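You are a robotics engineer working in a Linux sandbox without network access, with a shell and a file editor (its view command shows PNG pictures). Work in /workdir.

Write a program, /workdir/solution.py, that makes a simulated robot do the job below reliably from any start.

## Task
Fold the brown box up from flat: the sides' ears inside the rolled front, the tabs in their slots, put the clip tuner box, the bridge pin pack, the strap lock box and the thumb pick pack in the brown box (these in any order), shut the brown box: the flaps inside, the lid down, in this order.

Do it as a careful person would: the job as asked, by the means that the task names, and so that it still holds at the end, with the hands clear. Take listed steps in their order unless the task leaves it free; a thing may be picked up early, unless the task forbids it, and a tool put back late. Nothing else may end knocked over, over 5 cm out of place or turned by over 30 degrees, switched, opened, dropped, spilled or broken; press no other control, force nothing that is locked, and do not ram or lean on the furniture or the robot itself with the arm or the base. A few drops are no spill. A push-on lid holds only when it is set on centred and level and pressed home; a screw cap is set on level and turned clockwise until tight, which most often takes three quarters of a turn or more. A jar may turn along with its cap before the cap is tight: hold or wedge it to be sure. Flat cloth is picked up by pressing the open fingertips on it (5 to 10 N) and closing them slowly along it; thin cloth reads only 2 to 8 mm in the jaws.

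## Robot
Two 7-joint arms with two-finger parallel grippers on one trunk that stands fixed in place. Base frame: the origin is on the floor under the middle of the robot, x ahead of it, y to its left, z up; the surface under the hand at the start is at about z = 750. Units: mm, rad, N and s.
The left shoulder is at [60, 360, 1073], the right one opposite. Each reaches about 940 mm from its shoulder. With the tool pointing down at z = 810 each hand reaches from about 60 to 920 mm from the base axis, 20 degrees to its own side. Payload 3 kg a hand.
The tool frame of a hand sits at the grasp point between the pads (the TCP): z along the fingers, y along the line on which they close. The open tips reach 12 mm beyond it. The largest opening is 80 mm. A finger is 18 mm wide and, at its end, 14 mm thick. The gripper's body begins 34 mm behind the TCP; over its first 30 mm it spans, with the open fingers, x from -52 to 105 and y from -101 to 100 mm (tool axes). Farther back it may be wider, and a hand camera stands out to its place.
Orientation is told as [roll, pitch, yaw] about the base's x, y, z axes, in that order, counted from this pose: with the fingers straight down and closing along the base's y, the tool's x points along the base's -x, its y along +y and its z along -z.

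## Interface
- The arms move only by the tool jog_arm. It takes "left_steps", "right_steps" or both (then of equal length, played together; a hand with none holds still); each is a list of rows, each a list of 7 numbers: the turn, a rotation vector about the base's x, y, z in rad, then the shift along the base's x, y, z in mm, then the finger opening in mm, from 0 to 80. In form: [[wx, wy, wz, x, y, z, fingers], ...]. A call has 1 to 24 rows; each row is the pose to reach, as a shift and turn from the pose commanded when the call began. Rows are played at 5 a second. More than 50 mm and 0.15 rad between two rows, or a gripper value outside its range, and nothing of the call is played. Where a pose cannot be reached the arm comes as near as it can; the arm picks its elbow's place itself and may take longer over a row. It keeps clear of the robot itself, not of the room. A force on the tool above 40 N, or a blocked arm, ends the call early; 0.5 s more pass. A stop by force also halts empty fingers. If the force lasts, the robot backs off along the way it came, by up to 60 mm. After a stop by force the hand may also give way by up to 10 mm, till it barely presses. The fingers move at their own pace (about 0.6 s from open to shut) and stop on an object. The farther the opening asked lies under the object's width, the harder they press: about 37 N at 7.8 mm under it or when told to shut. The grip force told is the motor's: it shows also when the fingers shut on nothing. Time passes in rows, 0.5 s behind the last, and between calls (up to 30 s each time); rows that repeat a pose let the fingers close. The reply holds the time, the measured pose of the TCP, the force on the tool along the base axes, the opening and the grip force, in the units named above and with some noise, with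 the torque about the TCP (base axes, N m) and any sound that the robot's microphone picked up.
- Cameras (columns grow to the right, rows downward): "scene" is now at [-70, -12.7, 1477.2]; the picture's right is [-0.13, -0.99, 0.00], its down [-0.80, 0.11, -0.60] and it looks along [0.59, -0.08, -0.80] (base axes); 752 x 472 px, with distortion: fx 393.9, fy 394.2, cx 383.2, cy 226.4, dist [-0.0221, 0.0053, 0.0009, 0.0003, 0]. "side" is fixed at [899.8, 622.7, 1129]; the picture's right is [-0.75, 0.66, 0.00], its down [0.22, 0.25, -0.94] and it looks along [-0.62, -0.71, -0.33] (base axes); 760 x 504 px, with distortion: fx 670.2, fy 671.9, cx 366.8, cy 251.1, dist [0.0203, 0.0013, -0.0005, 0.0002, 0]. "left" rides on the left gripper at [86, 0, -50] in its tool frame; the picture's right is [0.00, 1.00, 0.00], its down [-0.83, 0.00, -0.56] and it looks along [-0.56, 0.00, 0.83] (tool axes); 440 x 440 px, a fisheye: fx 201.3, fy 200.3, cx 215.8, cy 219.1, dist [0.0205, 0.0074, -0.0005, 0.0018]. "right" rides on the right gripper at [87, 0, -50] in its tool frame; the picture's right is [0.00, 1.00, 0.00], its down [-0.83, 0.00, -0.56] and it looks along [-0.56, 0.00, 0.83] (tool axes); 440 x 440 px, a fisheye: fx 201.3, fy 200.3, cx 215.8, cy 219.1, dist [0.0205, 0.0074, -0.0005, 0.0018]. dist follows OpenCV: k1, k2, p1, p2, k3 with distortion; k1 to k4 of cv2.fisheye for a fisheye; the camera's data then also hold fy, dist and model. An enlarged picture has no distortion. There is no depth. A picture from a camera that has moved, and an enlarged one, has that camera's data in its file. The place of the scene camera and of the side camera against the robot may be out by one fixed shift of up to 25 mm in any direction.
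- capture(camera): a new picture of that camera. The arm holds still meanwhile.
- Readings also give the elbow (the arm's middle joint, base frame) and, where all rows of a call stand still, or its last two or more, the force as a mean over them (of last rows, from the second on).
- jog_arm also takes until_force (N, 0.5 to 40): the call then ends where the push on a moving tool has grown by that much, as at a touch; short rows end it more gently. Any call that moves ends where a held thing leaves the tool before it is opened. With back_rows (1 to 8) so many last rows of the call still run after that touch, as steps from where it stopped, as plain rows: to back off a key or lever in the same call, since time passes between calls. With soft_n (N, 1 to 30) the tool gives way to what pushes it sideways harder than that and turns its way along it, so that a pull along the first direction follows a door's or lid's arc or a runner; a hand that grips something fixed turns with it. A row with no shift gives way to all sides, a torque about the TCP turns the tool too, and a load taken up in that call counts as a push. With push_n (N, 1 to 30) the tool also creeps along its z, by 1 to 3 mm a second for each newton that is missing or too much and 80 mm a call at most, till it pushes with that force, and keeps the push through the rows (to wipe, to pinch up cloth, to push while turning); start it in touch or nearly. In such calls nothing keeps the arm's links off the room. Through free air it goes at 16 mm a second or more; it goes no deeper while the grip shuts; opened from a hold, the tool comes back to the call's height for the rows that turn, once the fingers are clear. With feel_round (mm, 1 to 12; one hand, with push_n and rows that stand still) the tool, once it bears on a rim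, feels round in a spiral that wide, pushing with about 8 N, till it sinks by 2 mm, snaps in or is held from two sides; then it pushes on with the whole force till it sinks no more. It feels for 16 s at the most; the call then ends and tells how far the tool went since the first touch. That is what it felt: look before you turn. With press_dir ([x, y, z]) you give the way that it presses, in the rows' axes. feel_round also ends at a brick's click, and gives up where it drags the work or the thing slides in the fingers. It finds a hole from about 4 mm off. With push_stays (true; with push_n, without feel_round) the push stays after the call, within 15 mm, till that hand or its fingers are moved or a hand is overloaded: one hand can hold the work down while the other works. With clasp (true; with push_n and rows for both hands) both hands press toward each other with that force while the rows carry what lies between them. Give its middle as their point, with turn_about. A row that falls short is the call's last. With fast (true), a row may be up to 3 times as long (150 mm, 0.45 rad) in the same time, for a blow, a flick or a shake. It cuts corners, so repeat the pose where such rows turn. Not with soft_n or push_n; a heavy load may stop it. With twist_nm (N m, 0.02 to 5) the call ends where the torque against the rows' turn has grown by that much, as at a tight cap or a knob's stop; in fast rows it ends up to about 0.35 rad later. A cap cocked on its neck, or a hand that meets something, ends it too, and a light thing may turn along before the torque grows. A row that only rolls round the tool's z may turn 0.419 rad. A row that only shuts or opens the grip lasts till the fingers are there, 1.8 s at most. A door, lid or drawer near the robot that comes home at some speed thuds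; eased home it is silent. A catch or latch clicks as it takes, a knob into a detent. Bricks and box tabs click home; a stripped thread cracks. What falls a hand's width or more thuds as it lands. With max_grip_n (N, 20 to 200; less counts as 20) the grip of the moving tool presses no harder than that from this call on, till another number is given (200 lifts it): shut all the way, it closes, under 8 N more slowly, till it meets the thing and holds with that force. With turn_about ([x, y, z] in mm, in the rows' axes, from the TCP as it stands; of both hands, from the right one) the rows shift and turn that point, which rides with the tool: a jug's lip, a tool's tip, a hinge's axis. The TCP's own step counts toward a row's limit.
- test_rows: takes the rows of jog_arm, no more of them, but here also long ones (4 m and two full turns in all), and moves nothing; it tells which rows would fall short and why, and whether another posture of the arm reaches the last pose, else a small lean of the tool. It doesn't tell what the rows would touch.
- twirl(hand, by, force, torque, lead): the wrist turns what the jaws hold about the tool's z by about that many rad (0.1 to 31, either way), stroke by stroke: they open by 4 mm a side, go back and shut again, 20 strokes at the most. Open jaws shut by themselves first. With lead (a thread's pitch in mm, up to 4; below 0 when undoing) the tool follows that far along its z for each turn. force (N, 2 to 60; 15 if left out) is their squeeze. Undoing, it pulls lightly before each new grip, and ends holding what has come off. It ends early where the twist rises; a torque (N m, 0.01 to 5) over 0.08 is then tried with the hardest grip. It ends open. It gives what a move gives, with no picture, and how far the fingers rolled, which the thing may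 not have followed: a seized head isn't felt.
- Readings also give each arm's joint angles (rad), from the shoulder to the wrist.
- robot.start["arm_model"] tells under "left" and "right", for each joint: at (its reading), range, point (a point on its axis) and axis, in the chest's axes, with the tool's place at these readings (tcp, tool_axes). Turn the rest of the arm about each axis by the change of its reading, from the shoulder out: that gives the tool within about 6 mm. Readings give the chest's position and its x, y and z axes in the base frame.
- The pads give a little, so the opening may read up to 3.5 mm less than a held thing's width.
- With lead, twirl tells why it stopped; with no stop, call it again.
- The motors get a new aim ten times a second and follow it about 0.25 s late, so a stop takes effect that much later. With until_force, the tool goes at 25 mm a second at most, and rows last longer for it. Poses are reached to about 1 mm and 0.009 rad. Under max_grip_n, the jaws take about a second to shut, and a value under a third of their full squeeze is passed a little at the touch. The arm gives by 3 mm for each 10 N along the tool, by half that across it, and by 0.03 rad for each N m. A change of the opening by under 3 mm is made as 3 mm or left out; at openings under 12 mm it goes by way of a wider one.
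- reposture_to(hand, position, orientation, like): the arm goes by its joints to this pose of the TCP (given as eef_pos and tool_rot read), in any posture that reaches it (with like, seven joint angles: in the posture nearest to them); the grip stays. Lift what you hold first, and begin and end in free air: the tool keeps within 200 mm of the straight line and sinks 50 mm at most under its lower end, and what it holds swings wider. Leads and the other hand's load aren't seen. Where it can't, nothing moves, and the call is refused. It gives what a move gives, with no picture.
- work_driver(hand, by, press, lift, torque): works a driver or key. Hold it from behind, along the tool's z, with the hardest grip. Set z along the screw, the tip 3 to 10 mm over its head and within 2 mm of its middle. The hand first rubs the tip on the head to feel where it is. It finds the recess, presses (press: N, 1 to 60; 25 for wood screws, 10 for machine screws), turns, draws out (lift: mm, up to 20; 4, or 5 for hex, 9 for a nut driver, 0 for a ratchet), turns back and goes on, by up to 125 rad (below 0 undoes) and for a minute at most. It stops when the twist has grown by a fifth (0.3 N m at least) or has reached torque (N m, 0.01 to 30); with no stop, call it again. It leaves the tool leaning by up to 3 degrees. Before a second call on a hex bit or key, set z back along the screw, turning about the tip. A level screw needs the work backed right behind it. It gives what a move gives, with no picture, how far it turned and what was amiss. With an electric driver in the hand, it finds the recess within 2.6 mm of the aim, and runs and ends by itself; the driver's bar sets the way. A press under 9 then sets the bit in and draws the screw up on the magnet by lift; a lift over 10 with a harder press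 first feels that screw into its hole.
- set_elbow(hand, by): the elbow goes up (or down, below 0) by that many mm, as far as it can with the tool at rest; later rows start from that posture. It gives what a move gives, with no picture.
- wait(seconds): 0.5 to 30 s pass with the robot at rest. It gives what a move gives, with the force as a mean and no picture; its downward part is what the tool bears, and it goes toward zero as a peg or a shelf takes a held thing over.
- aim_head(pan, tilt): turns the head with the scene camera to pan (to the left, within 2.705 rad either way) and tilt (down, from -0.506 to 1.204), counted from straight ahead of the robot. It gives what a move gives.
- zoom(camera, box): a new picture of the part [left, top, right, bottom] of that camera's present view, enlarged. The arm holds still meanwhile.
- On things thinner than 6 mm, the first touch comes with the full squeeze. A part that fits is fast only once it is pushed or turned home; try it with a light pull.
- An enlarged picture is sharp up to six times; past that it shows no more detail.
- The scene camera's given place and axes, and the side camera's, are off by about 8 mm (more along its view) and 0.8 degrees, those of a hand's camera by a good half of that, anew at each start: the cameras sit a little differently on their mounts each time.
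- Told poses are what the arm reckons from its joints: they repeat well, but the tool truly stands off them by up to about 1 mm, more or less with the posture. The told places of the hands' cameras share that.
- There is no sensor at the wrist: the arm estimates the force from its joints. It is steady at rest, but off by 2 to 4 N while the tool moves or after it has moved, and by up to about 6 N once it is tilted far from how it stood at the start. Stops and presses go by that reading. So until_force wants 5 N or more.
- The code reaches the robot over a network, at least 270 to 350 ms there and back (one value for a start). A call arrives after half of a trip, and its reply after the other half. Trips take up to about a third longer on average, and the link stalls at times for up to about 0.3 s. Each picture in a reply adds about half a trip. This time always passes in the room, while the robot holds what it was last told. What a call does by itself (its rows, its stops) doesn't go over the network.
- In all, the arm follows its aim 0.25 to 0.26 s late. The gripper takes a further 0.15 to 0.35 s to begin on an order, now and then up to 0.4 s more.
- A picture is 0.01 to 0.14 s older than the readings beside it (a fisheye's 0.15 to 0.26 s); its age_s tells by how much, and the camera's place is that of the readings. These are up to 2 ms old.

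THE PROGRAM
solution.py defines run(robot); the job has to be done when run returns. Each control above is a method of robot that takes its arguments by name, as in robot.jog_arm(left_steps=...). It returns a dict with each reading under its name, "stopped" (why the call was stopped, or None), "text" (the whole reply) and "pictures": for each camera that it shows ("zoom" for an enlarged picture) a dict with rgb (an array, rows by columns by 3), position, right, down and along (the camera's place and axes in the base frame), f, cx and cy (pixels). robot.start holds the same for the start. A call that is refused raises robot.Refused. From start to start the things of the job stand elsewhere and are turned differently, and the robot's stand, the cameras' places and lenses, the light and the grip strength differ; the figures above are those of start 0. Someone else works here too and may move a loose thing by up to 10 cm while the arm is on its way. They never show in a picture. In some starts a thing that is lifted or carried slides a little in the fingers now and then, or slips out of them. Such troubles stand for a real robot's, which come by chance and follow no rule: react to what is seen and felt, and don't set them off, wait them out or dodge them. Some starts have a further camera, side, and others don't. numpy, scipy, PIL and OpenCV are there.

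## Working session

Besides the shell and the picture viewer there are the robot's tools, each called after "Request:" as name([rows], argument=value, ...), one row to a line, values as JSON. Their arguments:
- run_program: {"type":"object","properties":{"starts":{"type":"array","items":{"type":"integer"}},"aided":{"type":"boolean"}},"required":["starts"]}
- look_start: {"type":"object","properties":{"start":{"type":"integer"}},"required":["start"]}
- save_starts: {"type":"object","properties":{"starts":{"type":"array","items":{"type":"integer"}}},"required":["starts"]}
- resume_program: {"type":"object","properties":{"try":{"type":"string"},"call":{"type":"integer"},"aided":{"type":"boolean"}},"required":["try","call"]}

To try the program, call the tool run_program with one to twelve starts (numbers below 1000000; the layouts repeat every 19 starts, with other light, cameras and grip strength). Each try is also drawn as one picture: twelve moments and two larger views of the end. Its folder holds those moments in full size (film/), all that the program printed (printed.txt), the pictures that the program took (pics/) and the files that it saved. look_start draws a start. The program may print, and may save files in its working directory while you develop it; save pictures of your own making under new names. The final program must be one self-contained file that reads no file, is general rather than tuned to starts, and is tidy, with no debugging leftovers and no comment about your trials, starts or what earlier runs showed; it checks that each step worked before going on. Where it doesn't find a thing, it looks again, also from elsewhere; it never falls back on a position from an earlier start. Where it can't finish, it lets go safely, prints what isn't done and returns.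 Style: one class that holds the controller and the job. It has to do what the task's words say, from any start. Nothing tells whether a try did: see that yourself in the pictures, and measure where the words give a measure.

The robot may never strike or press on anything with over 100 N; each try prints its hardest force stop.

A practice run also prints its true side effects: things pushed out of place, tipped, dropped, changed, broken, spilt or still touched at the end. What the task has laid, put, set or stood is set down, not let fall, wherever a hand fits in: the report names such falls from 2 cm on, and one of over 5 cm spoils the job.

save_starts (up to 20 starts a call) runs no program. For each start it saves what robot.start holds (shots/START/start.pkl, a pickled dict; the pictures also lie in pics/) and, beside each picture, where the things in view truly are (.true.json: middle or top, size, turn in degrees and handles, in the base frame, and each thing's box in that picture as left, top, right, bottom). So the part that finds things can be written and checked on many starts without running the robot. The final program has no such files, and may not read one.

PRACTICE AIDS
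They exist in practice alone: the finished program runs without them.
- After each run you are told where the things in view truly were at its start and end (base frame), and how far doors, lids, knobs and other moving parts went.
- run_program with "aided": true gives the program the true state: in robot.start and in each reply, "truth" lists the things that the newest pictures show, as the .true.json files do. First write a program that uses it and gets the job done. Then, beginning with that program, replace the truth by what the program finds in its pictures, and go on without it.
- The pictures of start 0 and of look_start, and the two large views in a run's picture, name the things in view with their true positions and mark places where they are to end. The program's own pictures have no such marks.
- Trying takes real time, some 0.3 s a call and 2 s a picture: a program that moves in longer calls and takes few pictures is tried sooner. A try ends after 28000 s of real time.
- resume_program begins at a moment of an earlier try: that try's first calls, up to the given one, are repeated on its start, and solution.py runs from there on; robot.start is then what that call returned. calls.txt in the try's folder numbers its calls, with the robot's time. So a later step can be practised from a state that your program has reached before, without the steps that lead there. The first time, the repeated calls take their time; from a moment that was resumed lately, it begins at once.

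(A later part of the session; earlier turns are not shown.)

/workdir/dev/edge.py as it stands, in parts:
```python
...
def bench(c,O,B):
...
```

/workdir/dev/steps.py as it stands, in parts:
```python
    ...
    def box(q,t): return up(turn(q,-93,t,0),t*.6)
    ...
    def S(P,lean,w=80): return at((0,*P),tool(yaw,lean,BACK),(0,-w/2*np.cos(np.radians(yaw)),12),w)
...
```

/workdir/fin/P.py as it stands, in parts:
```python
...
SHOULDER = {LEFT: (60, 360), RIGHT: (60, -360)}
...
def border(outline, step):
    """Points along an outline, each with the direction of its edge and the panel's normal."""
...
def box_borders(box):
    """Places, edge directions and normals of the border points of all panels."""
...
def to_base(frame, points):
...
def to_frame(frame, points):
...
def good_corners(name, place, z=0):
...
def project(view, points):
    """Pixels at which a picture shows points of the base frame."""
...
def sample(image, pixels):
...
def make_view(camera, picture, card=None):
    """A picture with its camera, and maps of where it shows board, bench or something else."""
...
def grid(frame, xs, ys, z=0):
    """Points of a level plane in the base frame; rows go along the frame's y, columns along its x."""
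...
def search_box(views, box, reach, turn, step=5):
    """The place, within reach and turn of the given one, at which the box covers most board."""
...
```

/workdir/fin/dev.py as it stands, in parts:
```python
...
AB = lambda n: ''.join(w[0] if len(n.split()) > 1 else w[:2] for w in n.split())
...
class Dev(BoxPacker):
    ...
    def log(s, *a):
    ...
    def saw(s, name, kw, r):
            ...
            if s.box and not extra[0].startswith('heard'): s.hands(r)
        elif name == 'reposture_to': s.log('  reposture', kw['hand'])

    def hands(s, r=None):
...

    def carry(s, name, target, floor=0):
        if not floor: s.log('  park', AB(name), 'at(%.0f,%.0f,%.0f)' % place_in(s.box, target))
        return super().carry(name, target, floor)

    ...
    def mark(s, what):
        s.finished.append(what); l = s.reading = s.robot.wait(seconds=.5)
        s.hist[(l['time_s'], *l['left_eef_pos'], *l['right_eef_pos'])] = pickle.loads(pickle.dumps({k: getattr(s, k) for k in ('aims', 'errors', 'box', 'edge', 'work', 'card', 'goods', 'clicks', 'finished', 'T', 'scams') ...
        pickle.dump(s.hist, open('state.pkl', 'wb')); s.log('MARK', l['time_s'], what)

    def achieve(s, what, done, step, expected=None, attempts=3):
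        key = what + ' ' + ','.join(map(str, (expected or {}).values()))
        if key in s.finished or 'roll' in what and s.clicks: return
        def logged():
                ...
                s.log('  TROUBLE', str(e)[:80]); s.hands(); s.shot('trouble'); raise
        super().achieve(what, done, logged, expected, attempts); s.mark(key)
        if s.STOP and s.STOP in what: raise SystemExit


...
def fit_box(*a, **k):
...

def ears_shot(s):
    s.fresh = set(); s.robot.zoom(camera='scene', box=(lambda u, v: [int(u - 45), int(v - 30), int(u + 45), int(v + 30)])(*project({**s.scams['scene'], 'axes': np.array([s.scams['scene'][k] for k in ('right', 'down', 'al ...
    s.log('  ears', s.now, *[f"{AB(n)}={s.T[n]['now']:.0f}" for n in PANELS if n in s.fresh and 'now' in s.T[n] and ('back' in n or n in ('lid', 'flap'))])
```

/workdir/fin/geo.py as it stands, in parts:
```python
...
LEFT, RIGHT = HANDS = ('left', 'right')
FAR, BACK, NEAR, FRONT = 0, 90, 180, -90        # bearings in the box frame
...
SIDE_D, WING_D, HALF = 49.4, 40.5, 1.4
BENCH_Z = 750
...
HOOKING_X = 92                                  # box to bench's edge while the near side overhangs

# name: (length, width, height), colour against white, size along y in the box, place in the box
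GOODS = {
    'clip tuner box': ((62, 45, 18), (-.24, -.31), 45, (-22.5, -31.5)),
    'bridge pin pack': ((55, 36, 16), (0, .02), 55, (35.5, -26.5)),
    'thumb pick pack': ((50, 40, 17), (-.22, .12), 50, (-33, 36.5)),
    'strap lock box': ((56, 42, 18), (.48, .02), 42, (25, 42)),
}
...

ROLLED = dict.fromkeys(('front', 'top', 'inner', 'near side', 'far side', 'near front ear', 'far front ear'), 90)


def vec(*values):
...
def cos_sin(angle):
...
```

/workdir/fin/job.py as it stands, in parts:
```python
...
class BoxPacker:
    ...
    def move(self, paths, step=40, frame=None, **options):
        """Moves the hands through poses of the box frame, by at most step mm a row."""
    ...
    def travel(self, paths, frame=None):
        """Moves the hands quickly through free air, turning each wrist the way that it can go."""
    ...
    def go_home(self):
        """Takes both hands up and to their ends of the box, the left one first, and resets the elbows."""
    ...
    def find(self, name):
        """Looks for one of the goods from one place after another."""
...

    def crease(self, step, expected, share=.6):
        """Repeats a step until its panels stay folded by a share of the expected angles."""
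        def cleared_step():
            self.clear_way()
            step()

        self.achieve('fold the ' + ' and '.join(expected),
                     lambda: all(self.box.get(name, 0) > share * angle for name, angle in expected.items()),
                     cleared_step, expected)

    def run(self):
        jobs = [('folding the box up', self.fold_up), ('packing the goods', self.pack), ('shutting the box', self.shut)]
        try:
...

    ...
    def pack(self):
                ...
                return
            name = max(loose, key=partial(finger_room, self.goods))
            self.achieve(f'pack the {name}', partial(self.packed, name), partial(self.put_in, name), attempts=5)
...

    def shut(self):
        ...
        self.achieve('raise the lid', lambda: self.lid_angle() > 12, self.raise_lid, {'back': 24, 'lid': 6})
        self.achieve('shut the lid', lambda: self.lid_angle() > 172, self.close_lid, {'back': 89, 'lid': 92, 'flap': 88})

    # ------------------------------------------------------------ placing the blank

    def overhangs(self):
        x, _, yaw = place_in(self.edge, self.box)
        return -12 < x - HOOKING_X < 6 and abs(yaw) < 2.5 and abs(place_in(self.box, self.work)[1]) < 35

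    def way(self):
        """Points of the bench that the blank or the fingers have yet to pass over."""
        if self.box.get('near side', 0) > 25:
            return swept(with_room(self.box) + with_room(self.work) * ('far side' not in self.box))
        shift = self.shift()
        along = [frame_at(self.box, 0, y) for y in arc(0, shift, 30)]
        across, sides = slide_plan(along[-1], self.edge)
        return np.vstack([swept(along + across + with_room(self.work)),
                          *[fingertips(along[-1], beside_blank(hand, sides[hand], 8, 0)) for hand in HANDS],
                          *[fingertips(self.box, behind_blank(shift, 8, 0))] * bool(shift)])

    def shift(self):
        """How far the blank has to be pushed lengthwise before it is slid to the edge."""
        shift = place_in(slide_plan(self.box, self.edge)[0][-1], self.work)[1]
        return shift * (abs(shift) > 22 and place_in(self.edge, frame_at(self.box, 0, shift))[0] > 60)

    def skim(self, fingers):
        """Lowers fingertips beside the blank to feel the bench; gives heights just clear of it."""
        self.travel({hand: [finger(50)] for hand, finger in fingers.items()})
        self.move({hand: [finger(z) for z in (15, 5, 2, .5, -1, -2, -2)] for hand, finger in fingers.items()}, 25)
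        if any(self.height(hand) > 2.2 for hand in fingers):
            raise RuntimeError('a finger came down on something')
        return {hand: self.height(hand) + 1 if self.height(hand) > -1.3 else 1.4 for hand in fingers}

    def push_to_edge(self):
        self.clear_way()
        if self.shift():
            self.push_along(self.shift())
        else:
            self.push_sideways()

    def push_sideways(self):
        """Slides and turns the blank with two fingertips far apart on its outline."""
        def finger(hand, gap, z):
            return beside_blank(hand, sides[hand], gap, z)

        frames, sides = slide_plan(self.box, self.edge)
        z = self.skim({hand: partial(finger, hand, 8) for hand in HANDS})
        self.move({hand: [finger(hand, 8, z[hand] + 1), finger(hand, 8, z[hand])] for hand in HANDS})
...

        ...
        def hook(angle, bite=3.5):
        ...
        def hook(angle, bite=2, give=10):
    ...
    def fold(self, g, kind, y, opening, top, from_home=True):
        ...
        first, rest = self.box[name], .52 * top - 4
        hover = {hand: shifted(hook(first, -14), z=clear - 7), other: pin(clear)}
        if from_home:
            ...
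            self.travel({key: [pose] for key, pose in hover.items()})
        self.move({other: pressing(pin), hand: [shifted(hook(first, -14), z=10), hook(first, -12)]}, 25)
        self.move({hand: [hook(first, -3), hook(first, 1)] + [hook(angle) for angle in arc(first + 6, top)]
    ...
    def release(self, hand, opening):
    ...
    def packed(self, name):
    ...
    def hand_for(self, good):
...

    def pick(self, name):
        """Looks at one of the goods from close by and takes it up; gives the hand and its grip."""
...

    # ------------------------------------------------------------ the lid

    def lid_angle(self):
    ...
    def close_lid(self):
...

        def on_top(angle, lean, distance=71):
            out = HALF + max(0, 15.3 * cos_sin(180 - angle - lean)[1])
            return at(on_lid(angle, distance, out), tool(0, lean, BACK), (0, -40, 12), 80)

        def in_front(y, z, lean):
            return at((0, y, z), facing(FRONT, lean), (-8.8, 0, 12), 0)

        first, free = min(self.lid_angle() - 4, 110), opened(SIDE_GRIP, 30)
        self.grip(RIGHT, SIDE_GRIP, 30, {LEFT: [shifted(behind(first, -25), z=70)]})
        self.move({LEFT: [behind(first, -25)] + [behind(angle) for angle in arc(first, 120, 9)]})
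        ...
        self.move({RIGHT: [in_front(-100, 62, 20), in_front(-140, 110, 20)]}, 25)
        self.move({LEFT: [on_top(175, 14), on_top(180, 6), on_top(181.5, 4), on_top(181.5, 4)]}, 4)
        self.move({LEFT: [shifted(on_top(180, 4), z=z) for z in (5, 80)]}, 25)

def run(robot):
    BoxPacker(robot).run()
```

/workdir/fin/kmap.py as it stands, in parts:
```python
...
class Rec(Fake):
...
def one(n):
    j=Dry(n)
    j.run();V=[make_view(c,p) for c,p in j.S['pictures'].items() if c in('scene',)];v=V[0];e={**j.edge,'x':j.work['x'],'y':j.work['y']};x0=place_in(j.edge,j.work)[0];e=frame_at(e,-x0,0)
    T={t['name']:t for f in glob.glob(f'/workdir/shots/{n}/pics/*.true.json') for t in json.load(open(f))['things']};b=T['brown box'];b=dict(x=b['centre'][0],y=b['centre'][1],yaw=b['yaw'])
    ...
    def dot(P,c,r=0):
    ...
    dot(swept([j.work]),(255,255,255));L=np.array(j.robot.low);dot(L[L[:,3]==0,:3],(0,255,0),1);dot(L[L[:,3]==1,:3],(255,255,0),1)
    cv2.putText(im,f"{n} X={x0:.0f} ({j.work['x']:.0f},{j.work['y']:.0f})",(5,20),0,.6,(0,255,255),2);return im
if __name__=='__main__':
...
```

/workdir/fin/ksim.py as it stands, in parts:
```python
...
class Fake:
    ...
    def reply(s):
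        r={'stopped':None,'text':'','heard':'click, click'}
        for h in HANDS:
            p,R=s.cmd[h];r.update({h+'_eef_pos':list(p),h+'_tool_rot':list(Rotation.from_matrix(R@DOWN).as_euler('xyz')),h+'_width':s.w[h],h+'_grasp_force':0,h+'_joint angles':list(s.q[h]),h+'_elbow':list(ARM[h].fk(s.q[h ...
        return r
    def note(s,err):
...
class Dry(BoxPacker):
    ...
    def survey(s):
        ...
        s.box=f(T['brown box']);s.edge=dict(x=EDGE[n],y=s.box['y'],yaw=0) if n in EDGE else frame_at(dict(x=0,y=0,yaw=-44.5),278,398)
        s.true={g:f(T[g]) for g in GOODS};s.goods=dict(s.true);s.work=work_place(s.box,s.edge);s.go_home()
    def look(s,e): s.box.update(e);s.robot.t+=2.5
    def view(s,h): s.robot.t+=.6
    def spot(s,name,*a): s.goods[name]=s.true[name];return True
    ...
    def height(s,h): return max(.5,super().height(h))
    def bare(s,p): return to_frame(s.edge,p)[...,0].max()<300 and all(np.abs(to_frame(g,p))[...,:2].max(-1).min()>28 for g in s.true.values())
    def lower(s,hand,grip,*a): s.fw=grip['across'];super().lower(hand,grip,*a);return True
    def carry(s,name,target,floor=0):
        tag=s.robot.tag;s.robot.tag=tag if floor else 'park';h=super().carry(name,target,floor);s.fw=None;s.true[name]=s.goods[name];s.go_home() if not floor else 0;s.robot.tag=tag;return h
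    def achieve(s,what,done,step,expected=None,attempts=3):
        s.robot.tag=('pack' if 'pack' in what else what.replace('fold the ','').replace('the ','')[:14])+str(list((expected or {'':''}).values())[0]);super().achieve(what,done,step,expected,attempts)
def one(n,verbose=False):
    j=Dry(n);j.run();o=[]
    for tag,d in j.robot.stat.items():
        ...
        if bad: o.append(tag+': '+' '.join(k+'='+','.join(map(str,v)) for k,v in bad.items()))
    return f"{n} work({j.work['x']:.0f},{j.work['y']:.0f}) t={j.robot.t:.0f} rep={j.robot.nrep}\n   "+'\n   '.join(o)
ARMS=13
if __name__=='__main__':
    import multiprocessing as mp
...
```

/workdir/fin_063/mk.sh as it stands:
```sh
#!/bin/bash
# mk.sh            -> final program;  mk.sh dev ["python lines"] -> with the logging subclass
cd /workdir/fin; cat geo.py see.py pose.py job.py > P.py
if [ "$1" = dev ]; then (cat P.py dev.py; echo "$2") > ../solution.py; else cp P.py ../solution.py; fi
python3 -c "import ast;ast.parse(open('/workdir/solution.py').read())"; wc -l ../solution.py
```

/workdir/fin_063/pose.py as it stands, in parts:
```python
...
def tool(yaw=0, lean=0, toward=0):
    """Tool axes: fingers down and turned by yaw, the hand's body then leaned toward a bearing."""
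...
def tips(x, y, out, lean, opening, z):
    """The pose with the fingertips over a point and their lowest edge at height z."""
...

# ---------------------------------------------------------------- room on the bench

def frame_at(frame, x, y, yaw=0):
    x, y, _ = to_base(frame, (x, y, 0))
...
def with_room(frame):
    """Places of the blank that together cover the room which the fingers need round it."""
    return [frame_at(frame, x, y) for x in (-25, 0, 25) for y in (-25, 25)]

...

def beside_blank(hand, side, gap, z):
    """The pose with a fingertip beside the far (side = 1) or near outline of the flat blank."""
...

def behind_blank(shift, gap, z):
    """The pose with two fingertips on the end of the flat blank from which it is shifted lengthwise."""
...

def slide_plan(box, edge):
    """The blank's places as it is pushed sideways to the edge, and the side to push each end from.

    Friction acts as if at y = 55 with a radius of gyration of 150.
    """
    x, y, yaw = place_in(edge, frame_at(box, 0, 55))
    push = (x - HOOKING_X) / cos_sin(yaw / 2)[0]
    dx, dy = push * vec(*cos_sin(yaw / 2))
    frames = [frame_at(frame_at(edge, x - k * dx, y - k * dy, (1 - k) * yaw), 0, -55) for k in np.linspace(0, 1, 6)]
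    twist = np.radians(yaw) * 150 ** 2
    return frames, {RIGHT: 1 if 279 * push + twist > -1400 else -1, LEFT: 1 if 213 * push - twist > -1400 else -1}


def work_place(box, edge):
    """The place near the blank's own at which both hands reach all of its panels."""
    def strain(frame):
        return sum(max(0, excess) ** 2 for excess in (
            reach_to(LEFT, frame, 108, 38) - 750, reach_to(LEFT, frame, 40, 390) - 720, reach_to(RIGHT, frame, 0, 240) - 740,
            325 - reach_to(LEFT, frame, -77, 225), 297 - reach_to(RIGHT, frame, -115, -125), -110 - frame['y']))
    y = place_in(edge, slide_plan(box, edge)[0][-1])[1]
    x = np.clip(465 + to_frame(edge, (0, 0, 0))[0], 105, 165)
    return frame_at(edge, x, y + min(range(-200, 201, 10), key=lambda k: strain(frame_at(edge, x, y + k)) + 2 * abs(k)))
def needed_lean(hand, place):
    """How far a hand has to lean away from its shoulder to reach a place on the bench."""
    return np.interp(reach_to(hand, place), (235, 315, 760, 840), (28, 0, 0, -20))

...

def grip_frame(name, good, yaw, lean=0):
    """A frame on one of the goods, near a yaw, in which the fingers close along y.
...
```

View /tmp/v.png

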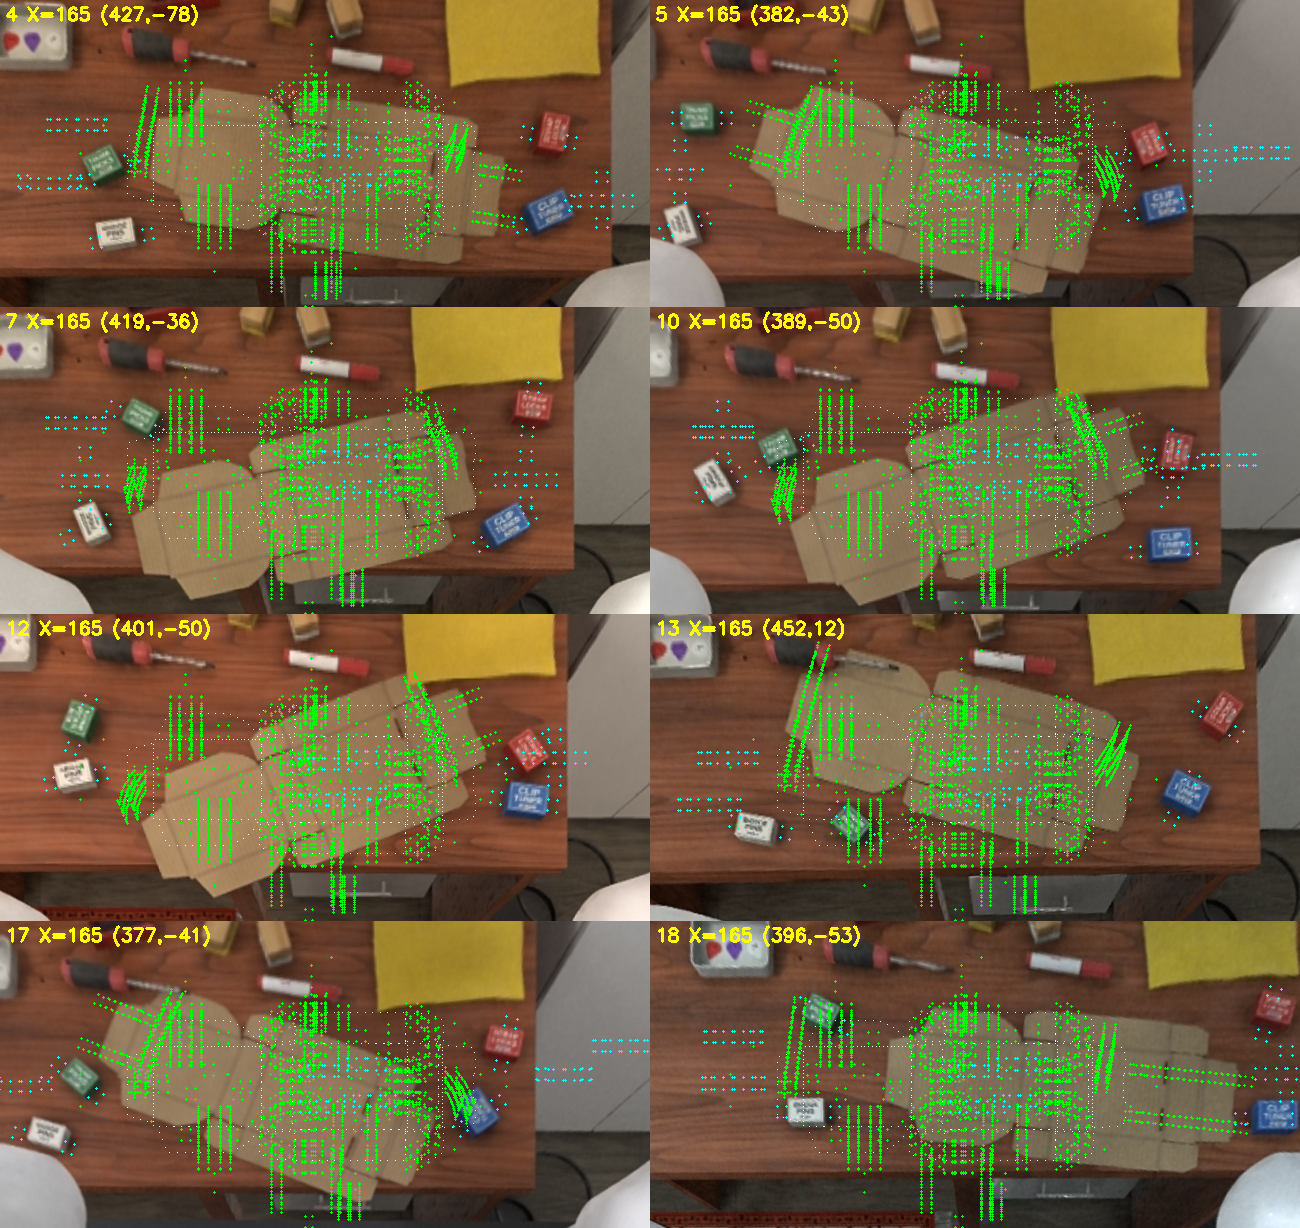

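```bash
cd /workdir/fin; python3 - <<'E'
def sub(s,a,b):
    assert s.count(a)==1,(s.count(a),a)
    return s.replace(a,b)
def between(s,a,b,new):
    i=s.index(a);j=s.index(b,i) if b else len(s)
    return s[:i]+new+s[j:]
g=open('geo.py').read()
g=sub(g,"""# name: (length, width, height), colour""","""# Where a hand's shut fingertips can stand against the far outline of the flat blank.
CONTACTS = {LEFT: ((71.3, 336), (120.7, 280), (120.7, 235), (120.7, 192), (131.8, 120)),
            RIGHT: ((80.8, -162), (131.8, -115), (133.3, -70))}

# name: (length, width, height), colour""")
open('geo.py','w').write(g)

p=open('pose.py').read()
p=sub(p,"for x in (-25, 0, 25) for y in (-25, 25)]","for x in (-25, 0, 25) for y in (-15, 15)]")
p=between(p,"def beside_blank","def behind_blank",'''def beside_blank(hand, contact, gap, z):
    """The pose with the fingertips a gap off their contact on the outline of the flat blank."""
    return tips(contact[0] + gap * np.sign(contact[0]), contact[1], FRONT if hand == RIGHT else BACK, 0, 0, z)


''')
p=between(p,"def slide_plan","def work_place",'''def slide_plan(box, edge):
    """The blank's places as it is pushed sideways to the edge, and the pairs of contacts that can do it.

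    Friction acts as if at y = 55 with a radius of gyration of 150.
    """
    def side(force):
        return 1 if force > -1400 else -1

    x, y, yaw = place_in(edge, frame_at(box, 0, 55))
    push, twist = (x - HOOKING_X) / cos_sin(yaw / 2)[0], np.radians(yaw) * 150 ** 2
    dx, dy = push * vec(*cos_sin(yaw / 2))
    frames = [frame_at(frame_at(edge, x - k * dx, y - k * dy, (1 - k) * yaw), 0, -55) for k in np.linspace(0, 1, 6)]
    return frames, [{LEFT: (left[0] * side((55 - right[1]) * push - twist), left[1]),
                     RIGHT: (right[0] * side((left[1] - 55) * push + twist), right[1])}
                    for left in CONTACTS[LEFT] for right in CONTACTS[RIGHT] if left[1] - right[1] > 270]


''')
p=sub(p,"105, 165)","105, 160)")
p=between(p,"def grip_frame",None,'''def grips_on(name, good, yaw, lean):
    """The two frames on one of the goods, the one nearer to a yaw first, in which the fingers close along y."""
    length, width, _ = GOODS[name][0]
    quarters = sorted(range(-6, 7), key=lambda k: abs(good['yaw'] + 90 * k - yaw))[:2]
    return [{**good, 'yaw': good['yaw'] + 90 * k, 'lean': lean, 'across': (width, length)[k % 2],
             'along': (length, width)[k % 2]} for k in quarters]


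def over_good(grip, z, opening):
    """In a grip frame, the pose that holds one of the goods at height z."""
    return vec(0, 0, 19 + z), tool(0, grip['lean'], FAR), opening


def good_outline(name, good):
    return to_base(good, border(good_corners(name, {'x': 0, 'y': 0, 'yaw': 0})[:, :2], 6)[:, 0])
''')
open('pose.py','w').write(p)

s=open('job.py').read()
s=between(s,"    def crease(","    def run(",'''    def crease(self, step, expected, share=.6):
        """Repeats a step until its panels stay folded by a share of the expected angles."""
        def cleared_step():
            if not self.clicks:
                self.clear_way()
            step()

        self.achieve('fold the ' + ' and '.join(expected),
                     lambda: all(self.box.get(name, 0) > share * angle for name, angle in expected.items()),
                     cleared_step, expected)

''')
s=sub(s,"name = max(loose, key=partial(finger_room, self.goods))","name = min(loose, key=lambda name: self.awkwardness(name, self.grip_for(name)))")
s=sub(s,"""        self.achieve('shut the lid', lambda: self.lid_angle() > 172, self.close_lid, {'back': 89, 'lid': 92, 'flap': 88})
""","""        self.achieve('swing the lid over', lambda: self.lid_angle() > 150, self.close_lid, SHUT, 4)
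        self.achieve('press the lid down', self.lid_is_down, self.press_lid)
""")
s=between(s,"    def overhangs(","    def skim(",'''    def overhangs(self):
        x, _, yaw = place_in(self.edge, self.box)
        return -12 < x - HOOKING_X < 6 and abs(yaw) < 2.5 and abs(place_in(self.box, self.work)[1]) < 42

    def shift(self):
        """How far the blank has to be pushed lengthwise before it is slid to the edge."""
        shift = place_in(slide_plan(self.box, self.edge)[0][-1], self.work)[1]
        return shift * (abs(shift) > 33 and place_in(self.edge, frame_at(self.box, 0, shift))[0] > 60)

    def contacts(self):
        """The contacts for the slide to the edge that have free room, lie within easy reach and far apart."""
        def cost(hand, contact):
            reaches = [reach_to(hand, frame, *contact) for frame in frames]
            spot = frame_at(self.box, *beside_blank(hand, contact, 8, 0)[0][:2])
            free = self.share(grid(spot, np.arange(-20, 21, 2), np.arange(-14, 15, 2)), 'wood', 'card')
            return (max(0, 345 - min(reaches)) + max(0, max(reaches) - 740) - abs(contact[1]) / 10
                    + 1000 * max(0, .96 - free) * (place_in(self.edge, spot)[0] > 30))

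        frames, choices = slide_plan(self.box, self.edge)
        return min(choices, key=lambda choice: sum(cost(*item) for item in choice.items()))

    def way(self):
        """Points of the bench that the blank or the fingers have yet to pass over."""
        frames, fingers = [self.box], []
        if self.box.get('near side', 0) < 25:
            shift = self.shift()
            frames = [frame_at(self.box, 0, y) for y in arc(0, shift, 30)]
            frames += slide_plan(frames[-1], self.edge)[0]
            if shift:
                fingers = [fingertips(self.box, behind_blank(shift, 8, 0))]
            else:
                fingers = [fingertips(frame, beside_blank(*item, 8, 0)) for item in self.contacts().items() for frame in frames]
        back = 0 if 'far side' in self.box else place_in(frames[-1], self.work)[0]
        return np.vstack([swept(frames + with_room(frames[-1]) + with_room(frame_at(frames[-1], back, 0))), *fingers])

''')
s=sub(s,"return beside_blank(hand, sides[hand], gap, z)","return beside_blank(hand, contacts[hand], gap, z)")
s=sub(s,"        frames, sides = slide_plan(self.box, self.edge)\n        z = self.skim","        frames, contacts = slide_plan(self.box, self.edge)[0], self.contacts()\n        z = self.skim")
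s=sub(s,"hover = {hand: shifted(hook(first, -14), z=clear - 7)","hover = {hand: shifted(hook(first, -11), z=clear - 7)")
s=sub(s,"[shifted(hook(first, -14), z=10), hook(first, -12)]","[shifted(hook(first, -11), z=10), hook(first, -9)]")
s=between(s,"    def pick(","    # ------------------------------------------------------------ the lid",'''    def awkwardness(self, name, grip):
        """0 for a grip that suits the packing, 1 for one that only serves to shift the thing, more without finger room."""
        borders = box_borders(self.box)[0]
        obstacles = np.vstack([borders[borders[:, 2] > BENCH_Z + 8],
                               *[good_outline(other, good) for other, good in self.goods.items() if other != name]])
        return 2 * meets(obstacles, grip, 24, grip['across'] + 50) + bool(grip['lean'] or grip['across'] != GOODS[name][2])

    def grip_for(self, name, lean=0):
        """The best grip on one of the goods, leaning at least as asked."""
        good = self.goods[name]
        hand = self.hand_for(good)
        lean = max(lean, needed_lean(hand, good), key=abs)
        yaw = outward_yaw(hand, good) if lean else 45 if hand == RIGHT else -45
        return min(grips_on(name, good, yaw, lean), key=partial(self.awkwardness, name))

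    def pick(self, name, grip):
        """Looks at one of the goods from close by and takes it up; gives the hand and the grip as it was taken."""
        hand = self.hand_for(self.goods.pop(name))
        aside = in_base(self.box, roomy(RIGHT, self.box, shifted(home(RIGHT, self.box), y=-90)))
        self.travel({RIGHT: [in_frame(grip, aside)], hand: [over_good(grip, 61, 80)]}, grip)
        if not self.spot(name, [self.view(hand)], (grip['x'], grip['y']), 130):
            raise RuntimeError(f'the {name} does not lie where it was seen')
        seen = grips_on(name, self.goods[name], grip['yaw'], grip['lean'])[0]
        if np.hypot(*place_in(grip, seen)[:2]) > 25 or seen['across'] != grip['across']:
            raise RuntimeError(f'the {name} has moved')
        self.move({hand: [over_good(seen, 26, seen['across'] + 14)] * 2}, frame=seen)
        if not self.lower(hand, seen, 0, seen['across'] + 14, 4):
            raise RuntimeError('a finger came down on something')
        del self.goods[name]
        self.move({hand: [over_good(seen, 0, 0)] * 3}, frame=seen)
        if abs(self.width(hand) - seen['across'] + 1) > 5:
            raise RuntimeError(f'the {name} is not between the fingers')
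        self.move({hand: [over_good(seen, 61, 0)]}, frame=seen)
        return hand, seen

    def lower(self, hand, grip, z, opening, slack):
        """Goes down over a grip frame until a touch; tells whether the hand came within slack of height z."""
        for _ in range(2):
            self.move({hand: [over_good(grip, z, opening)]}, 5, grip, until_force=8)
            above = self.height(hand) + 12 - over_good(grip, z, 0)[0][2]
            if above < min(slack, 9):
                break
        return above < slack

    def carry(self, name, grip, target, floor=0):
        """Sets one of the goods down at a frame, or back where it was if something is in the way."""
        hand, origin = self.pick(name, grip)
        for grip, z in (({**origin, **target}, floor), (origin, 0)):
            self.travel({hand: [over_good(grip, 61, 0)]}, grip)
            down = self.width(hand) > 20 and self.lower(hand, grip, z - 3, 0, 25 if z else 12)
            if self.width(hand) < 20:
                raise RuntimeError(f'the {name} slipped out')
            if down:
                break
            self.move({hand: [over_good(grip, 61, 0)]}, frame=grip)
        else:
            raise RuntimeError(f'the {name} cannot be set down')
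        self.release(hand, grip['across'] + 6)
        self.goods[name] = frame_at(grip, 0, 0, 90 * (grip['across'] > grip['along']))
        return hand

    def put_in(self, name):
        """Sets one of the goods into its place in the box, by way of a better spot if it lies awkwardly."""
        if name not in self.goods:
            self.find(name)
        grip = self.grip_for(name)
        if self.awkwardness(name, grip) % 2:
            self.set_aside(name, np.vstack([box_borders({**self.box, **frame})[0] for frame in with_room(self.box)]), 27)
            return
        hand = self.carry(name, grip, frame_at(self.box, *GOODS[name][3]), 2 * HALF)
        self.travel({hand: [(vec(60, 0, 150), tool(), 80)]})
        view = self.view(hand)
        for inside in [other for other in GOODS if self.packed(other)]:
            del self.goods[inside]
            self.spot(inside, [view], (self.box['x'], self.box['y']), 80)

    def blocking(self):
        """The goods that lie where the blank or the fingers have to go, those with finger room first."""
        for name in GOODS:
            self.spot(name, self.views)
        way = self.way()
        return sorted((name for name, good in self.goods.items() if meets(way, good, *vec(*GOODS[name][0][:2]) + 10)),
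                      key=lambda name: self.awkwardness(name, self.grip_for(name)))

    def clear_way(self):
        self.achieve('clear the way', lambda: not self.blocking(), lambda: self.set_aside(self.blocking()[0], self.way(), 8),
                     attempts=8)

    def set_aside(self, name, way, margin):
        """Carries one of the goods to a patch of bare bench off a way, near by and within easy reach if it can."""
        good = self.goods[name]
        hand = self.hand_for(good)
        spots = [frame_at(self.edge, x, y) for x in range(40, 290, 12) for y in range(-600, 750, 12)]
        spots = [spot for spot in spots if self.hand_for(spot) == hand and 240 < reach_to(hand, spot) < 835]
        for spot in sorted(spots, key=lambda spot: np.hypot(*place_in(good, spot)[:2])
                           + 15 * max(0, 330 - reach_to(hand, spot), reach_to(hand, spot) - 745)):
            if meets(way, spot, 60, 60):
                continue
            grip = self.grip_for(name, needed_lean(hand, spot))
            along, across = grip['along'] / 2, grip['across'] / 2
            for yaw in [outward_yaw(hand, spot)] if grip['lean'] else spot['yaw'] + vec(0, 90 if hand == RIGHT else -90):
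                spot['yaw'] = yaw
                patch = grid(spot, arc(-along - margin, along + margin, 4), arc(-across - 26, across + 26, 4))
                patch = patch[np.any(np.abs(to_frame(grip, patch)[..., :2]) > (along + 12, across + 12), -1)]
                if not meets(way, spot, 2 * along + 24, 2 * across + 24) and self.share(patch, 'wood', 'card') > .97:
                    self.carry(name, grip, spot)
                    return
        raise RuntimeError('there is no free room on the bench')

    def share(self, points, *kinds):
        """The share of points of the bench that the better view shows as wood, as card or as either."""
        return max(sum(sample(view[kind], project(view, points)) for kind in kinds).clip(0, 1).mean() for view in self.views)

''')
s=sub(s,"""        def on_top(angle, lean, distance=71):
            out = HALF + max(0, 15.3 * cos_sin(180 - angle - lean)[1])
            return at(on_lid(angle, distance, out), tool(0, lean, BACK), (0, -40, 12), 80)

""","")
s=between(s,"        self.move({LEFT: [on_top(175, 14)","\n\ndef run(robot)",'''        self.push_lid_home()

    def push_lid_home(self):
        self.move({LEFT: [on_top(175, 14), on_top(180, 6), on_top(181.5, 4), on_top(181.5, 4)]}, 4)
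        self.move({LEFT: [shifted(on_top(180, 4), z=z) for z in (5, 80)]}, 25)

    def press_lid(self):
        self.travel({LEFT: [shifted(on_top(170, 14), z=70)]})
        self.push_lid_home()

    def lid_is_down(self):
        """Looks across the box, where a lid that gapes stands out against the bench."""
        self.travel({LEFT: [(vec(-110, 40, 170), tool(), 80)]})
        self.look(SHUT)
        self.go_home()
        return self.lid_angle() > 175
''')
s=s.replace("self.share(patch, 'wood', 'card')","self.free(patch)").replace("free = self.share(grid(spot, np.arange(-20, 21, 2), np.arange(-14, 15, 2)), 'wood', 'card')","free = self.free(grid(spot, np.arange(-20, 21, 2), np.arange(-14, 15, 2)))")
s=between(s,"    def share(","    # ------------------------------------------------------------ the lid",'''    def free(self, points):
        """The share of points of the bench at which the better view shows nothing but wood or board."""
        return max(sample(view['wood'] + view['card'], project(view, points)).clip(0, 1).mean() for view in self.views)

''')
open('job.py','w').write(s)
p=open('pose.py').read()
p=sub(p,"""

# ---------------------------------------------------------------- room on the bench""",'''

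def on_top(angle, lean, distance=71):
    """The pose with one fingertip on the back of the lid, the other one behind it."""
    out = HALF + max(0, 15.3 * cos_sin(180 - angle - lean)[1])
    return at(on_lid(angle, distance, out), tool(0, lean, BACK), (0, -40, 12), 80)


# ---------------------------------------------------------------- room on the bench''')
open('pose.py','w').write(p)
g=open('geo.py').read()
g=sub(g,"'far front ear'), 90)\n","'far front ear'), 90)\nSHUT = {'back': 90, 'lid': 91, 'flap': 89}\n")
open('geo.py','w').write(g)

d=open('dev.py').read()
d=sub(d,"def carry(s, name, target, floor=0):\n        if not floor: s.log('  park', AB(name), 'at(%.0f,%.0f,%.0f)' % place_in(s.box, target))\n        return super().carry(name, target, floor)",
"def carry(s, name, grip, target, floor=0):\n        if not floor: s.log('  park', AB(name), 'from(%.0f,%.0f,%.0f)' % place_in(s.box, grip), 'to(%.0f,%.0f,%.0f)' % place_in(s.box, target), 'lean%.0f' % grip['lean'])\n        return super().carry(name, grip, target, floor)\n\n    def push_sideways(s):\n        s.log('  contacts', *s.contacts().values()); super().push_sideways()")
d=sub(d,"        if key in s.finished or","        if 'clear' in what: key = None\n        if key in s.finished or")
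d=sub(d,"super().achieve(what, done, logged, expected, attempts); s.mark(key)","super().achieve(what, done, logged, expected, attempts)\n        if key: s.mark(key)")
d=d[:d.index("\n\ndef ears_shot")]+"\n"
d=sub(d,"        elif name == 'reposture_to': s.log('  reposture', kw['hand'])\n","")
d=sub(d,"'goods', 'clicks',","'goods', 'clicks', 'posture',")
open('dev.py','w').write(d)

k=open('ksim.py').read()
k=sub(k,"'heard':'click, click'}","'heard':'click, click' if 'roll' in getattr(s,'tag','') else ''}")
k=between(k,"    def bare(s,p)","    def lower(",'''    def free(s,p):
        e=to_frame(s.edge,p);ok=(e[...,0]>2)&(e[...,0]<300)&(e[...,1]>s.end)
        for n,g in s.true.items(): ok&=np.any(np.abs(to_frame(g,p))[...,:2]>vec(*GOODS[n][0][:2])/2+6,-1)
        ok|=(e[...,0]>=300)&(sample(s.scene['wood']+s.scene['card'],project(s.scene,p))>.6)
        return ok.mean()
''')
k=sub(k,"s.work=work_place(s.box,s.edge);s.go_home()","""s.work=work_place(s.box,s.edge);s.go_home()
        v=s.scene=make_view('scene',s.S['pictures']['scene']);f=fit_box([v],search_box([v],s.box,30,3),['x','y','yaw'])[0];v['position']=v['position']+(s.box['x']-f['x'],s.box['y']-f['y'],0)
        ys=np.arange(-200,-700,-4);w=sample(v['wood'],project(v,grid(s.edge,np.arange(20,280,10),ys))).mean(1);s.end=ys[np.argmax(w<.1)] if (w<.1).any() else -700;s.notes=[]""")
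k=between(k,"    def carry(s,name","    def achieve(",'''    def carry(s,name,grip,target,floor=0):
        if not floor: s.notes.append(name[:5]+'(%.0f,%.0f)>'%place_in(s.edge,grip)[:2]+'(%.0f,%.0f)'%place_in(s.edge,target)[:2]+'L%.0f'%grip['lean'])
        tag=s.robot.tag;s.robot.tag=tag if floor else 'park';h=super().carry(name,grip,target,floor);s.fw=None;s.true[name]=s.goods[name];s.go_home() if not floor else 0;s.robot.tag=tag;return h
    def push_sideways(s): s.notes.append('C%d,%d'%tuple(c[1]*1 for c in s.contacts().values())+''.join('+-'[int(c[0]<0)] for c in s.contacts().values()));super().push_sideways()
''')
k=sub(k,"        s.robot.tag=('pack'","        if 'clear' in what: return super().achieve(what,done,step,expected,attempts)\n        s.robot.tag=('pack'")
k=sub(k,'''rep={j.robot.nrep}\\n   "+'\\n   '.join(o)''','''end={j.end} "+' '.join(j.notes)+''.join('\\n     '+x for x in o)''')
k=k.replace("2:290,","2:314,")
open('ksim.py','w').write(k)
E
./mk.sh; time OMP_NUM_THREADS=1 python3 ksim.py 2>&1 | cut -c1-220
```

```text
1371 ../solution.py
Still running in the background as job /tmp/bash_jobs.1000/d1d874b1734e (pid 7875).
```

```bash
cat /tmp/bash_jobs.1000/d1d874b1734e/stdout | tail -30; top -bn1 | head -12
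```

```text
1371 ../solution.py
top - 07:44:58 up  6:17,  0 users,  load average: 1.29, 1.50, 0.93
Tasks: 86 total, 2 running, 84 sleep, 0 d-sleep, 0 stopped, 0 zombie
%Cpu(s): 53.3 us,  4.4 sy,  0.0 ni, 42.2 id,  0.0 wa,  0.0 hi,  0.0 si,  0.0 st 
MiB Mem :   3984.7 total,   3467.0 free,    451.0 used,    287.9 buff/cache     
MiB Swap:      0.0 total,      0.0 free,      0.0 used.   3533.7 avail Mem 

  PID USER      PR  NI    VIRT    RES    SHR S  %CPU  %MEM     TIME+ COMMAND
 7886 agent     20   0  392496  95684  21692 R  96.2   2.3   8:53.61 python3.13
    1 root      10 -10   63404  12272   9204 S   4.8   0.3   0:46.83 process_a+
  436 root      20   0   21844  16200   5616 S   4.8   0.4   3:06.31 python3.13
 8021 agent     20   0    8484   5604   3348 R   4.8   0.1   0:00.02 top
    2 root      20   0       0      0      0 S   0.0   0.0   0:00.02 kthreadd
```

```bash
kill -- -$(cat /tmp/bash_jobs.1000/d1d874b1734e/pid); cd /workdir/fin; python3 - <<'E'
def sub(s,a,b):
    assert s.count(a)==1,(s.count(a),a)
    return s.replace(a,b)
p=open('pose.py').read()
p=sub(p,"return np.interp(reach_to(hand, place), (235, 315, 760, 840), (28, 0, 0, -20))","return 4 * round(np.interp(reach_to(hand, place), (235, 320, 755, 840), (28, 0, 0, -20)) / 4)")
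open('pose.py','w').write(p)
s=open('job.py').read()
s=sub(s,"""        for spot in sorted(spots, key=lambda spot: np.hypot(*place_in(good, spot)[:2])
""","""        grips = {lean: self.grip_for(name, lean) for lean in range(-20, 29, 4)}
        for spot in sorted(spots, key=lambda spot: np.hypot(*place_in(good, spot)[:2])
""")
s=sub(s,"grip = self.grip_for(name, needed_lean(hand, spot))","grip = grips[needed_lean(hand, spot)]")
open('job.py','w').write(s)
k=open('ksim.py').read()
k=sub(k,"        if 'clear' in what: return super().achieve(what,done,step,expected,attempts)\n","""        if 'clear' in what:
            for _ in range(8):
                if done(): return
                try: step()
                except RuntimeError as e: s.notes.append('FAIL '+s.blocking()[0][:5]+'(%.0f,%.0f)'%place_in(s.edge,s.goods[s.blocking()[0]])[:2]);raise KeyError
            s.notes.append('LOOP');raise KeyError
""")
k=sub(k,"j=Dry(n);j.run();o=[]","j=Dry(n);o=[]\n    with suppress(KeyError): j.run()")
open('ksim.py','w').write(k)
E
./mk.sh; time OMP_NUM_THREADS=1 timeout 400 python3 ksim.py > /tmp/k.txt 2>&1; cut -c1-220 /tmp/k.txt
```

```text
1372 ../solution.py
0 work(465,-114) t=634 end=-376 bridg(66,398)>(76,480)L0 thumb(194,428)>(196,480)L0 C336,-162++
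     near wing18: arms=12,tilt1044
     near back ear 85: arms=9,fold_ear1098
1 work(473,-80) t=554 end=-380 C336,-162++
     near back ear 85: arms=11,fold_ear1098
2 work(465,-63) t=629 end=-332 bridg(204,415)>(208,420)L0 thumb(60,341)>(76,420)L0 strap(266,-193)>(256,-240)L0 C336,-162++
3 work(465,-104) t=599 end=-356 clip (102,-237)>(100,-264)L0 C336,-162++ bridg(61,443)>(88,444)L4
     near back ear 85: arms=9,fold_ear1098
4 work(422,-68) t=649 end=-384 thumb(158,428)>(160,468)L0 bridg(52,409)>(124,552)L20 C336,-162++ clip (88,-269)>(124,-288)L8
5 work(377,-43) t=640 end=-360 strap(192,-277)>(196,-300)L0 clip (100,-301)>(268,-300)L20 C336,-115++ bridg(73,458)>(148,492)L24
     near wing18: l=0.01,4,tilt1043 sing=-0.22,l,tilt1043
6 work(465,-31) t=577 end=-384 clip (53,-244)>(76,-264)L0 C120,-162-+
7 work(414,-36) t=621 end=-368 thumb(248,340)>(280,360)L0 clip (75,-251)>(136,-276)L12 C280,-162++ bridg(77,420)>(136,420)L16
8 work(465,-107) t=574 end=-344 C336,-162++
     near back ear 85: arms=9,fold_ear1098
9 work(542,-46) t=540 end=-416 C336,-162++
10 work(384,-50) t=663 end=-340 thumb(196,366)>(196,396)L0 strap(188,-251)>(184,-264)L0 clip (46,-241)>(256,-276)L28 C280,-162++ bridg(146,468)>(172,468)L4
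     near front ear84: r=0.02,4,fold_ear1098
11 work(465,-114) t=591 end=-324 strap(235,-219)>(232,-252)L0 C336,-162++
     near back ear 85: arms=8,fold_ear1098
12 work(396,-50) t=618 end=-344 strap(207,-266)>(208,-276)L0 clip (130,-267)>(280,-276)L4 C280,-115++
     near back ear 85: arms=12,fold_ear1098
13 work(447,12) t=591 end=-408 bridg(89,398)>(100,420)L0 thumb(92,246)>(172,432)L0 C280,-162++
14 work(423,-77) t=628 end=-348 bridg(145,401)>(148,492)L0 thumb(225,367)>(280,444)L0 C120,-162-+
     near front ear84: sing=-0.34,r,fold_ear1098
     near back ear 85: arms=12,fold_ear1098
15 work(465,-56) t=575 end=-368 clip (78,-216)>(76,-264)L0 C336,-115++
16 work(484,-132) t=12 end=-400 FAIL clip (57,-285)
17 work(372,-41) t=31 end=-368 strap(233,-312)>(232,-312)L0 FAIL clip (120,-269)
18 work(391,-53) t=657 end=-332 thumb(278,455)>(280,552)L0 clip (113,-257)>(136,-264)L4 bridg(124,480)>(160,588)L4 C280,-162++
     roll front in90: sing=0.0,r,roll_fro1143
     pack: r=0.0,3,lower1240
real	2m51.682s
user	5m13.830s
sys	0m10.084s
```

```bash
cd /workdir/fin; python3 - <<'E'
def sub(s,a,b):
    assert s.count(a)==1,(s.count(a),a)
    return s.replace(a,b)
def between(s,a,b,new):
    i=s.index(a);j=s.index(b,i) if b else len(s)
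    return s[:i]+new+s[j:]
s=open('job.py').read()
s=between(s,"    def awkwardness(","    def grip_for(",'''    def obstacles(self, name):
        """Points of the raised panels and of the goods other than one."""
        borders = box_borders(self.box)[0]
        return np.vstack([borders[borders[:, 2] > BENCH_Z + 8],
                          *[good_outline(other, good) for other, good in self.goods.items() if other != name]])

    def awkwardness(self, name, grip):
        """0 for a grip that suits the packing, 1 for one that only serves to shift the thing, more without finger room."""
        return (2 * meets(self.obstacles(name), grip, 24, grip['across'] + 50)
                + bool(grip['lean'] or grip['across'] != GOODS[name][2]))

''')
s=between(s,"    def set_aside(","    def free(",'''    def set_aside(self, name, way, margin):
        """Carries one of the goods to a patch of bare bench off a way, near by and within easy reach if it can."""
        good, obstacles = self.goods[name], self.obstacles(name)
        hand = self.hand_for(good)
        grips = {lean: self.grip_for(name, lean) for lean in range(-20, 29, 4)}
        spots = [frame_at(self.edge, x, y) for x in range(40, 280, 10) for y in range(-600, 750, 10)]
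        spots = [spot for spot in spots if self.hand_for(spot) == hand and 240 < reach_to(hand, spot) < 835]
        for spot in sorted(spots, key=lambda spot: np.hypot(*place_in(good, spot)[:2])
                           + 15 * max(0, 330 - reach_to(hand, spot), reach_to(hand, spot) - 745)):
            grip = grips[needed_lean(hand, spot)]
            along, across = grip['along'], grip['across']
            for spot['yaw'] in [outward_yaw(hand, spot)] if grip['lean'] else spot['yaw'] + vec(0, 90 if hand == RIGHT else -90):
                if meets(obstacles, spot, along + margin, across + 54) or meets(way, spot, along + 22, across + 22):
                    continue
                patch = grid(spot, arc(-along / 2 - 4, along / 2 + 4, 4), arc(-across / 2 - 4, across / 2 + 4, 4))
                patch = patch[np.any(np.abs(to_frame(grip, patch)[..., :2]) > (along / 2 + 12, across / 2 + 12), -1)]
                if not len(patch) or self.free(patch) > .95:
                    self.carry(name, grip, spot)
                    return
        raise RuntimeError('there is no free room on the bench')

''')
s=sub(s,"self.way(), 8)","self.way(), 16)");s=sub(s,"with_room(self.box)]), 27)","with_room(self.box)]), 54)")
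open('job.py','w').write(s)
k=open('kmap.py').read()
k=sub(k,"    j.run();V=","    with suppress(KeyError): j.run()\n    V=")
k=sub(k,"    cv2.putText(im","""    for h in HANDS:
        for r in(240,320,755): dot(vec(*[(SHOULDER[h][0]+r*np.cos(a),SHOULDER[h][1]+r*np.sin(a),0) for a in np.arange(-2,2,8/r)]),(0,0,255) if h==RIGHT else (255,0,255))
    cv2.putText(im""")
open('kmap.py','w').write(k)
E
./mk.sh; OMP_NUM_THREADS=1 timeout 400 python3 ksim.py 5 10 16 17 2>&1 | cut -c1-200; OMP_NUM_THREADS=1 python3 kmap.py 16 17 10 2
```

```text
1375 ../solution.py
5 work(377,-43) t=640 end=-360 strap(192,-277)>(190,-300)L0 clip (100,-301)>(260,-310)L20 C336,-115++ bridg(73,458)>(140,500)L24
     near wing18: l=0.01,4,tilt1043 sing=-0.22,l,tilt1043
10 work(384,-50) t=655 end=-340 thumb(196,366)>(200,400)L0 strap(188,-251)>(190,-260)L0 clip (46,-241)>(250,-270)L28 C280,-162++ bridg(146,468)>(170,470)L4
     near wing18: arms=-25,tilt1044 sing=-0.0,l,tilt1043
     near front ear84: r=0.02,4,fold_ear1098
16 work(484,-132) t=12 end=-400 FAIL clip (57,-285)
17 work(372,-41) t=636 end=-368 strap(233,-312)>(230,-310)L0 clip (120,-269)>(160,-320)L8 C280,-115++ bridg(83,427)>(160,450)L24
     near wing18: l=0.0,4,tilt1043 sing=-0.24,l,tilt1043multiprocessing.pool.RemoteTraceback: 
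"""
Traceback (most recent call last):
  File "/workdir/fin/kmap.py", line 21, in one
    dot(swept([j.work]),(255,255,255));L=np.array(j.robot.low);dot(L[L[:,3]==0,:3],(0,255,0),1);dot(L[L[:,3]==1,:3],(255,255,0),1)
                                                                     ~^^^^^
IndexError: too many indices for array: array is 1-dimensional, but 2 were indexed
"""

The above exception was the direct cause of the following exception:

Traceback (most recent call last):
  File "/workdir/fin/kmap.py", line 28, in <module>
    with mp.Pool(2) as p: I=p.map(one,L)
                            ~~~~~^^^^^^^
IndexError: too many indices for array: array is 1-dimensional, but 2 were indexed
```

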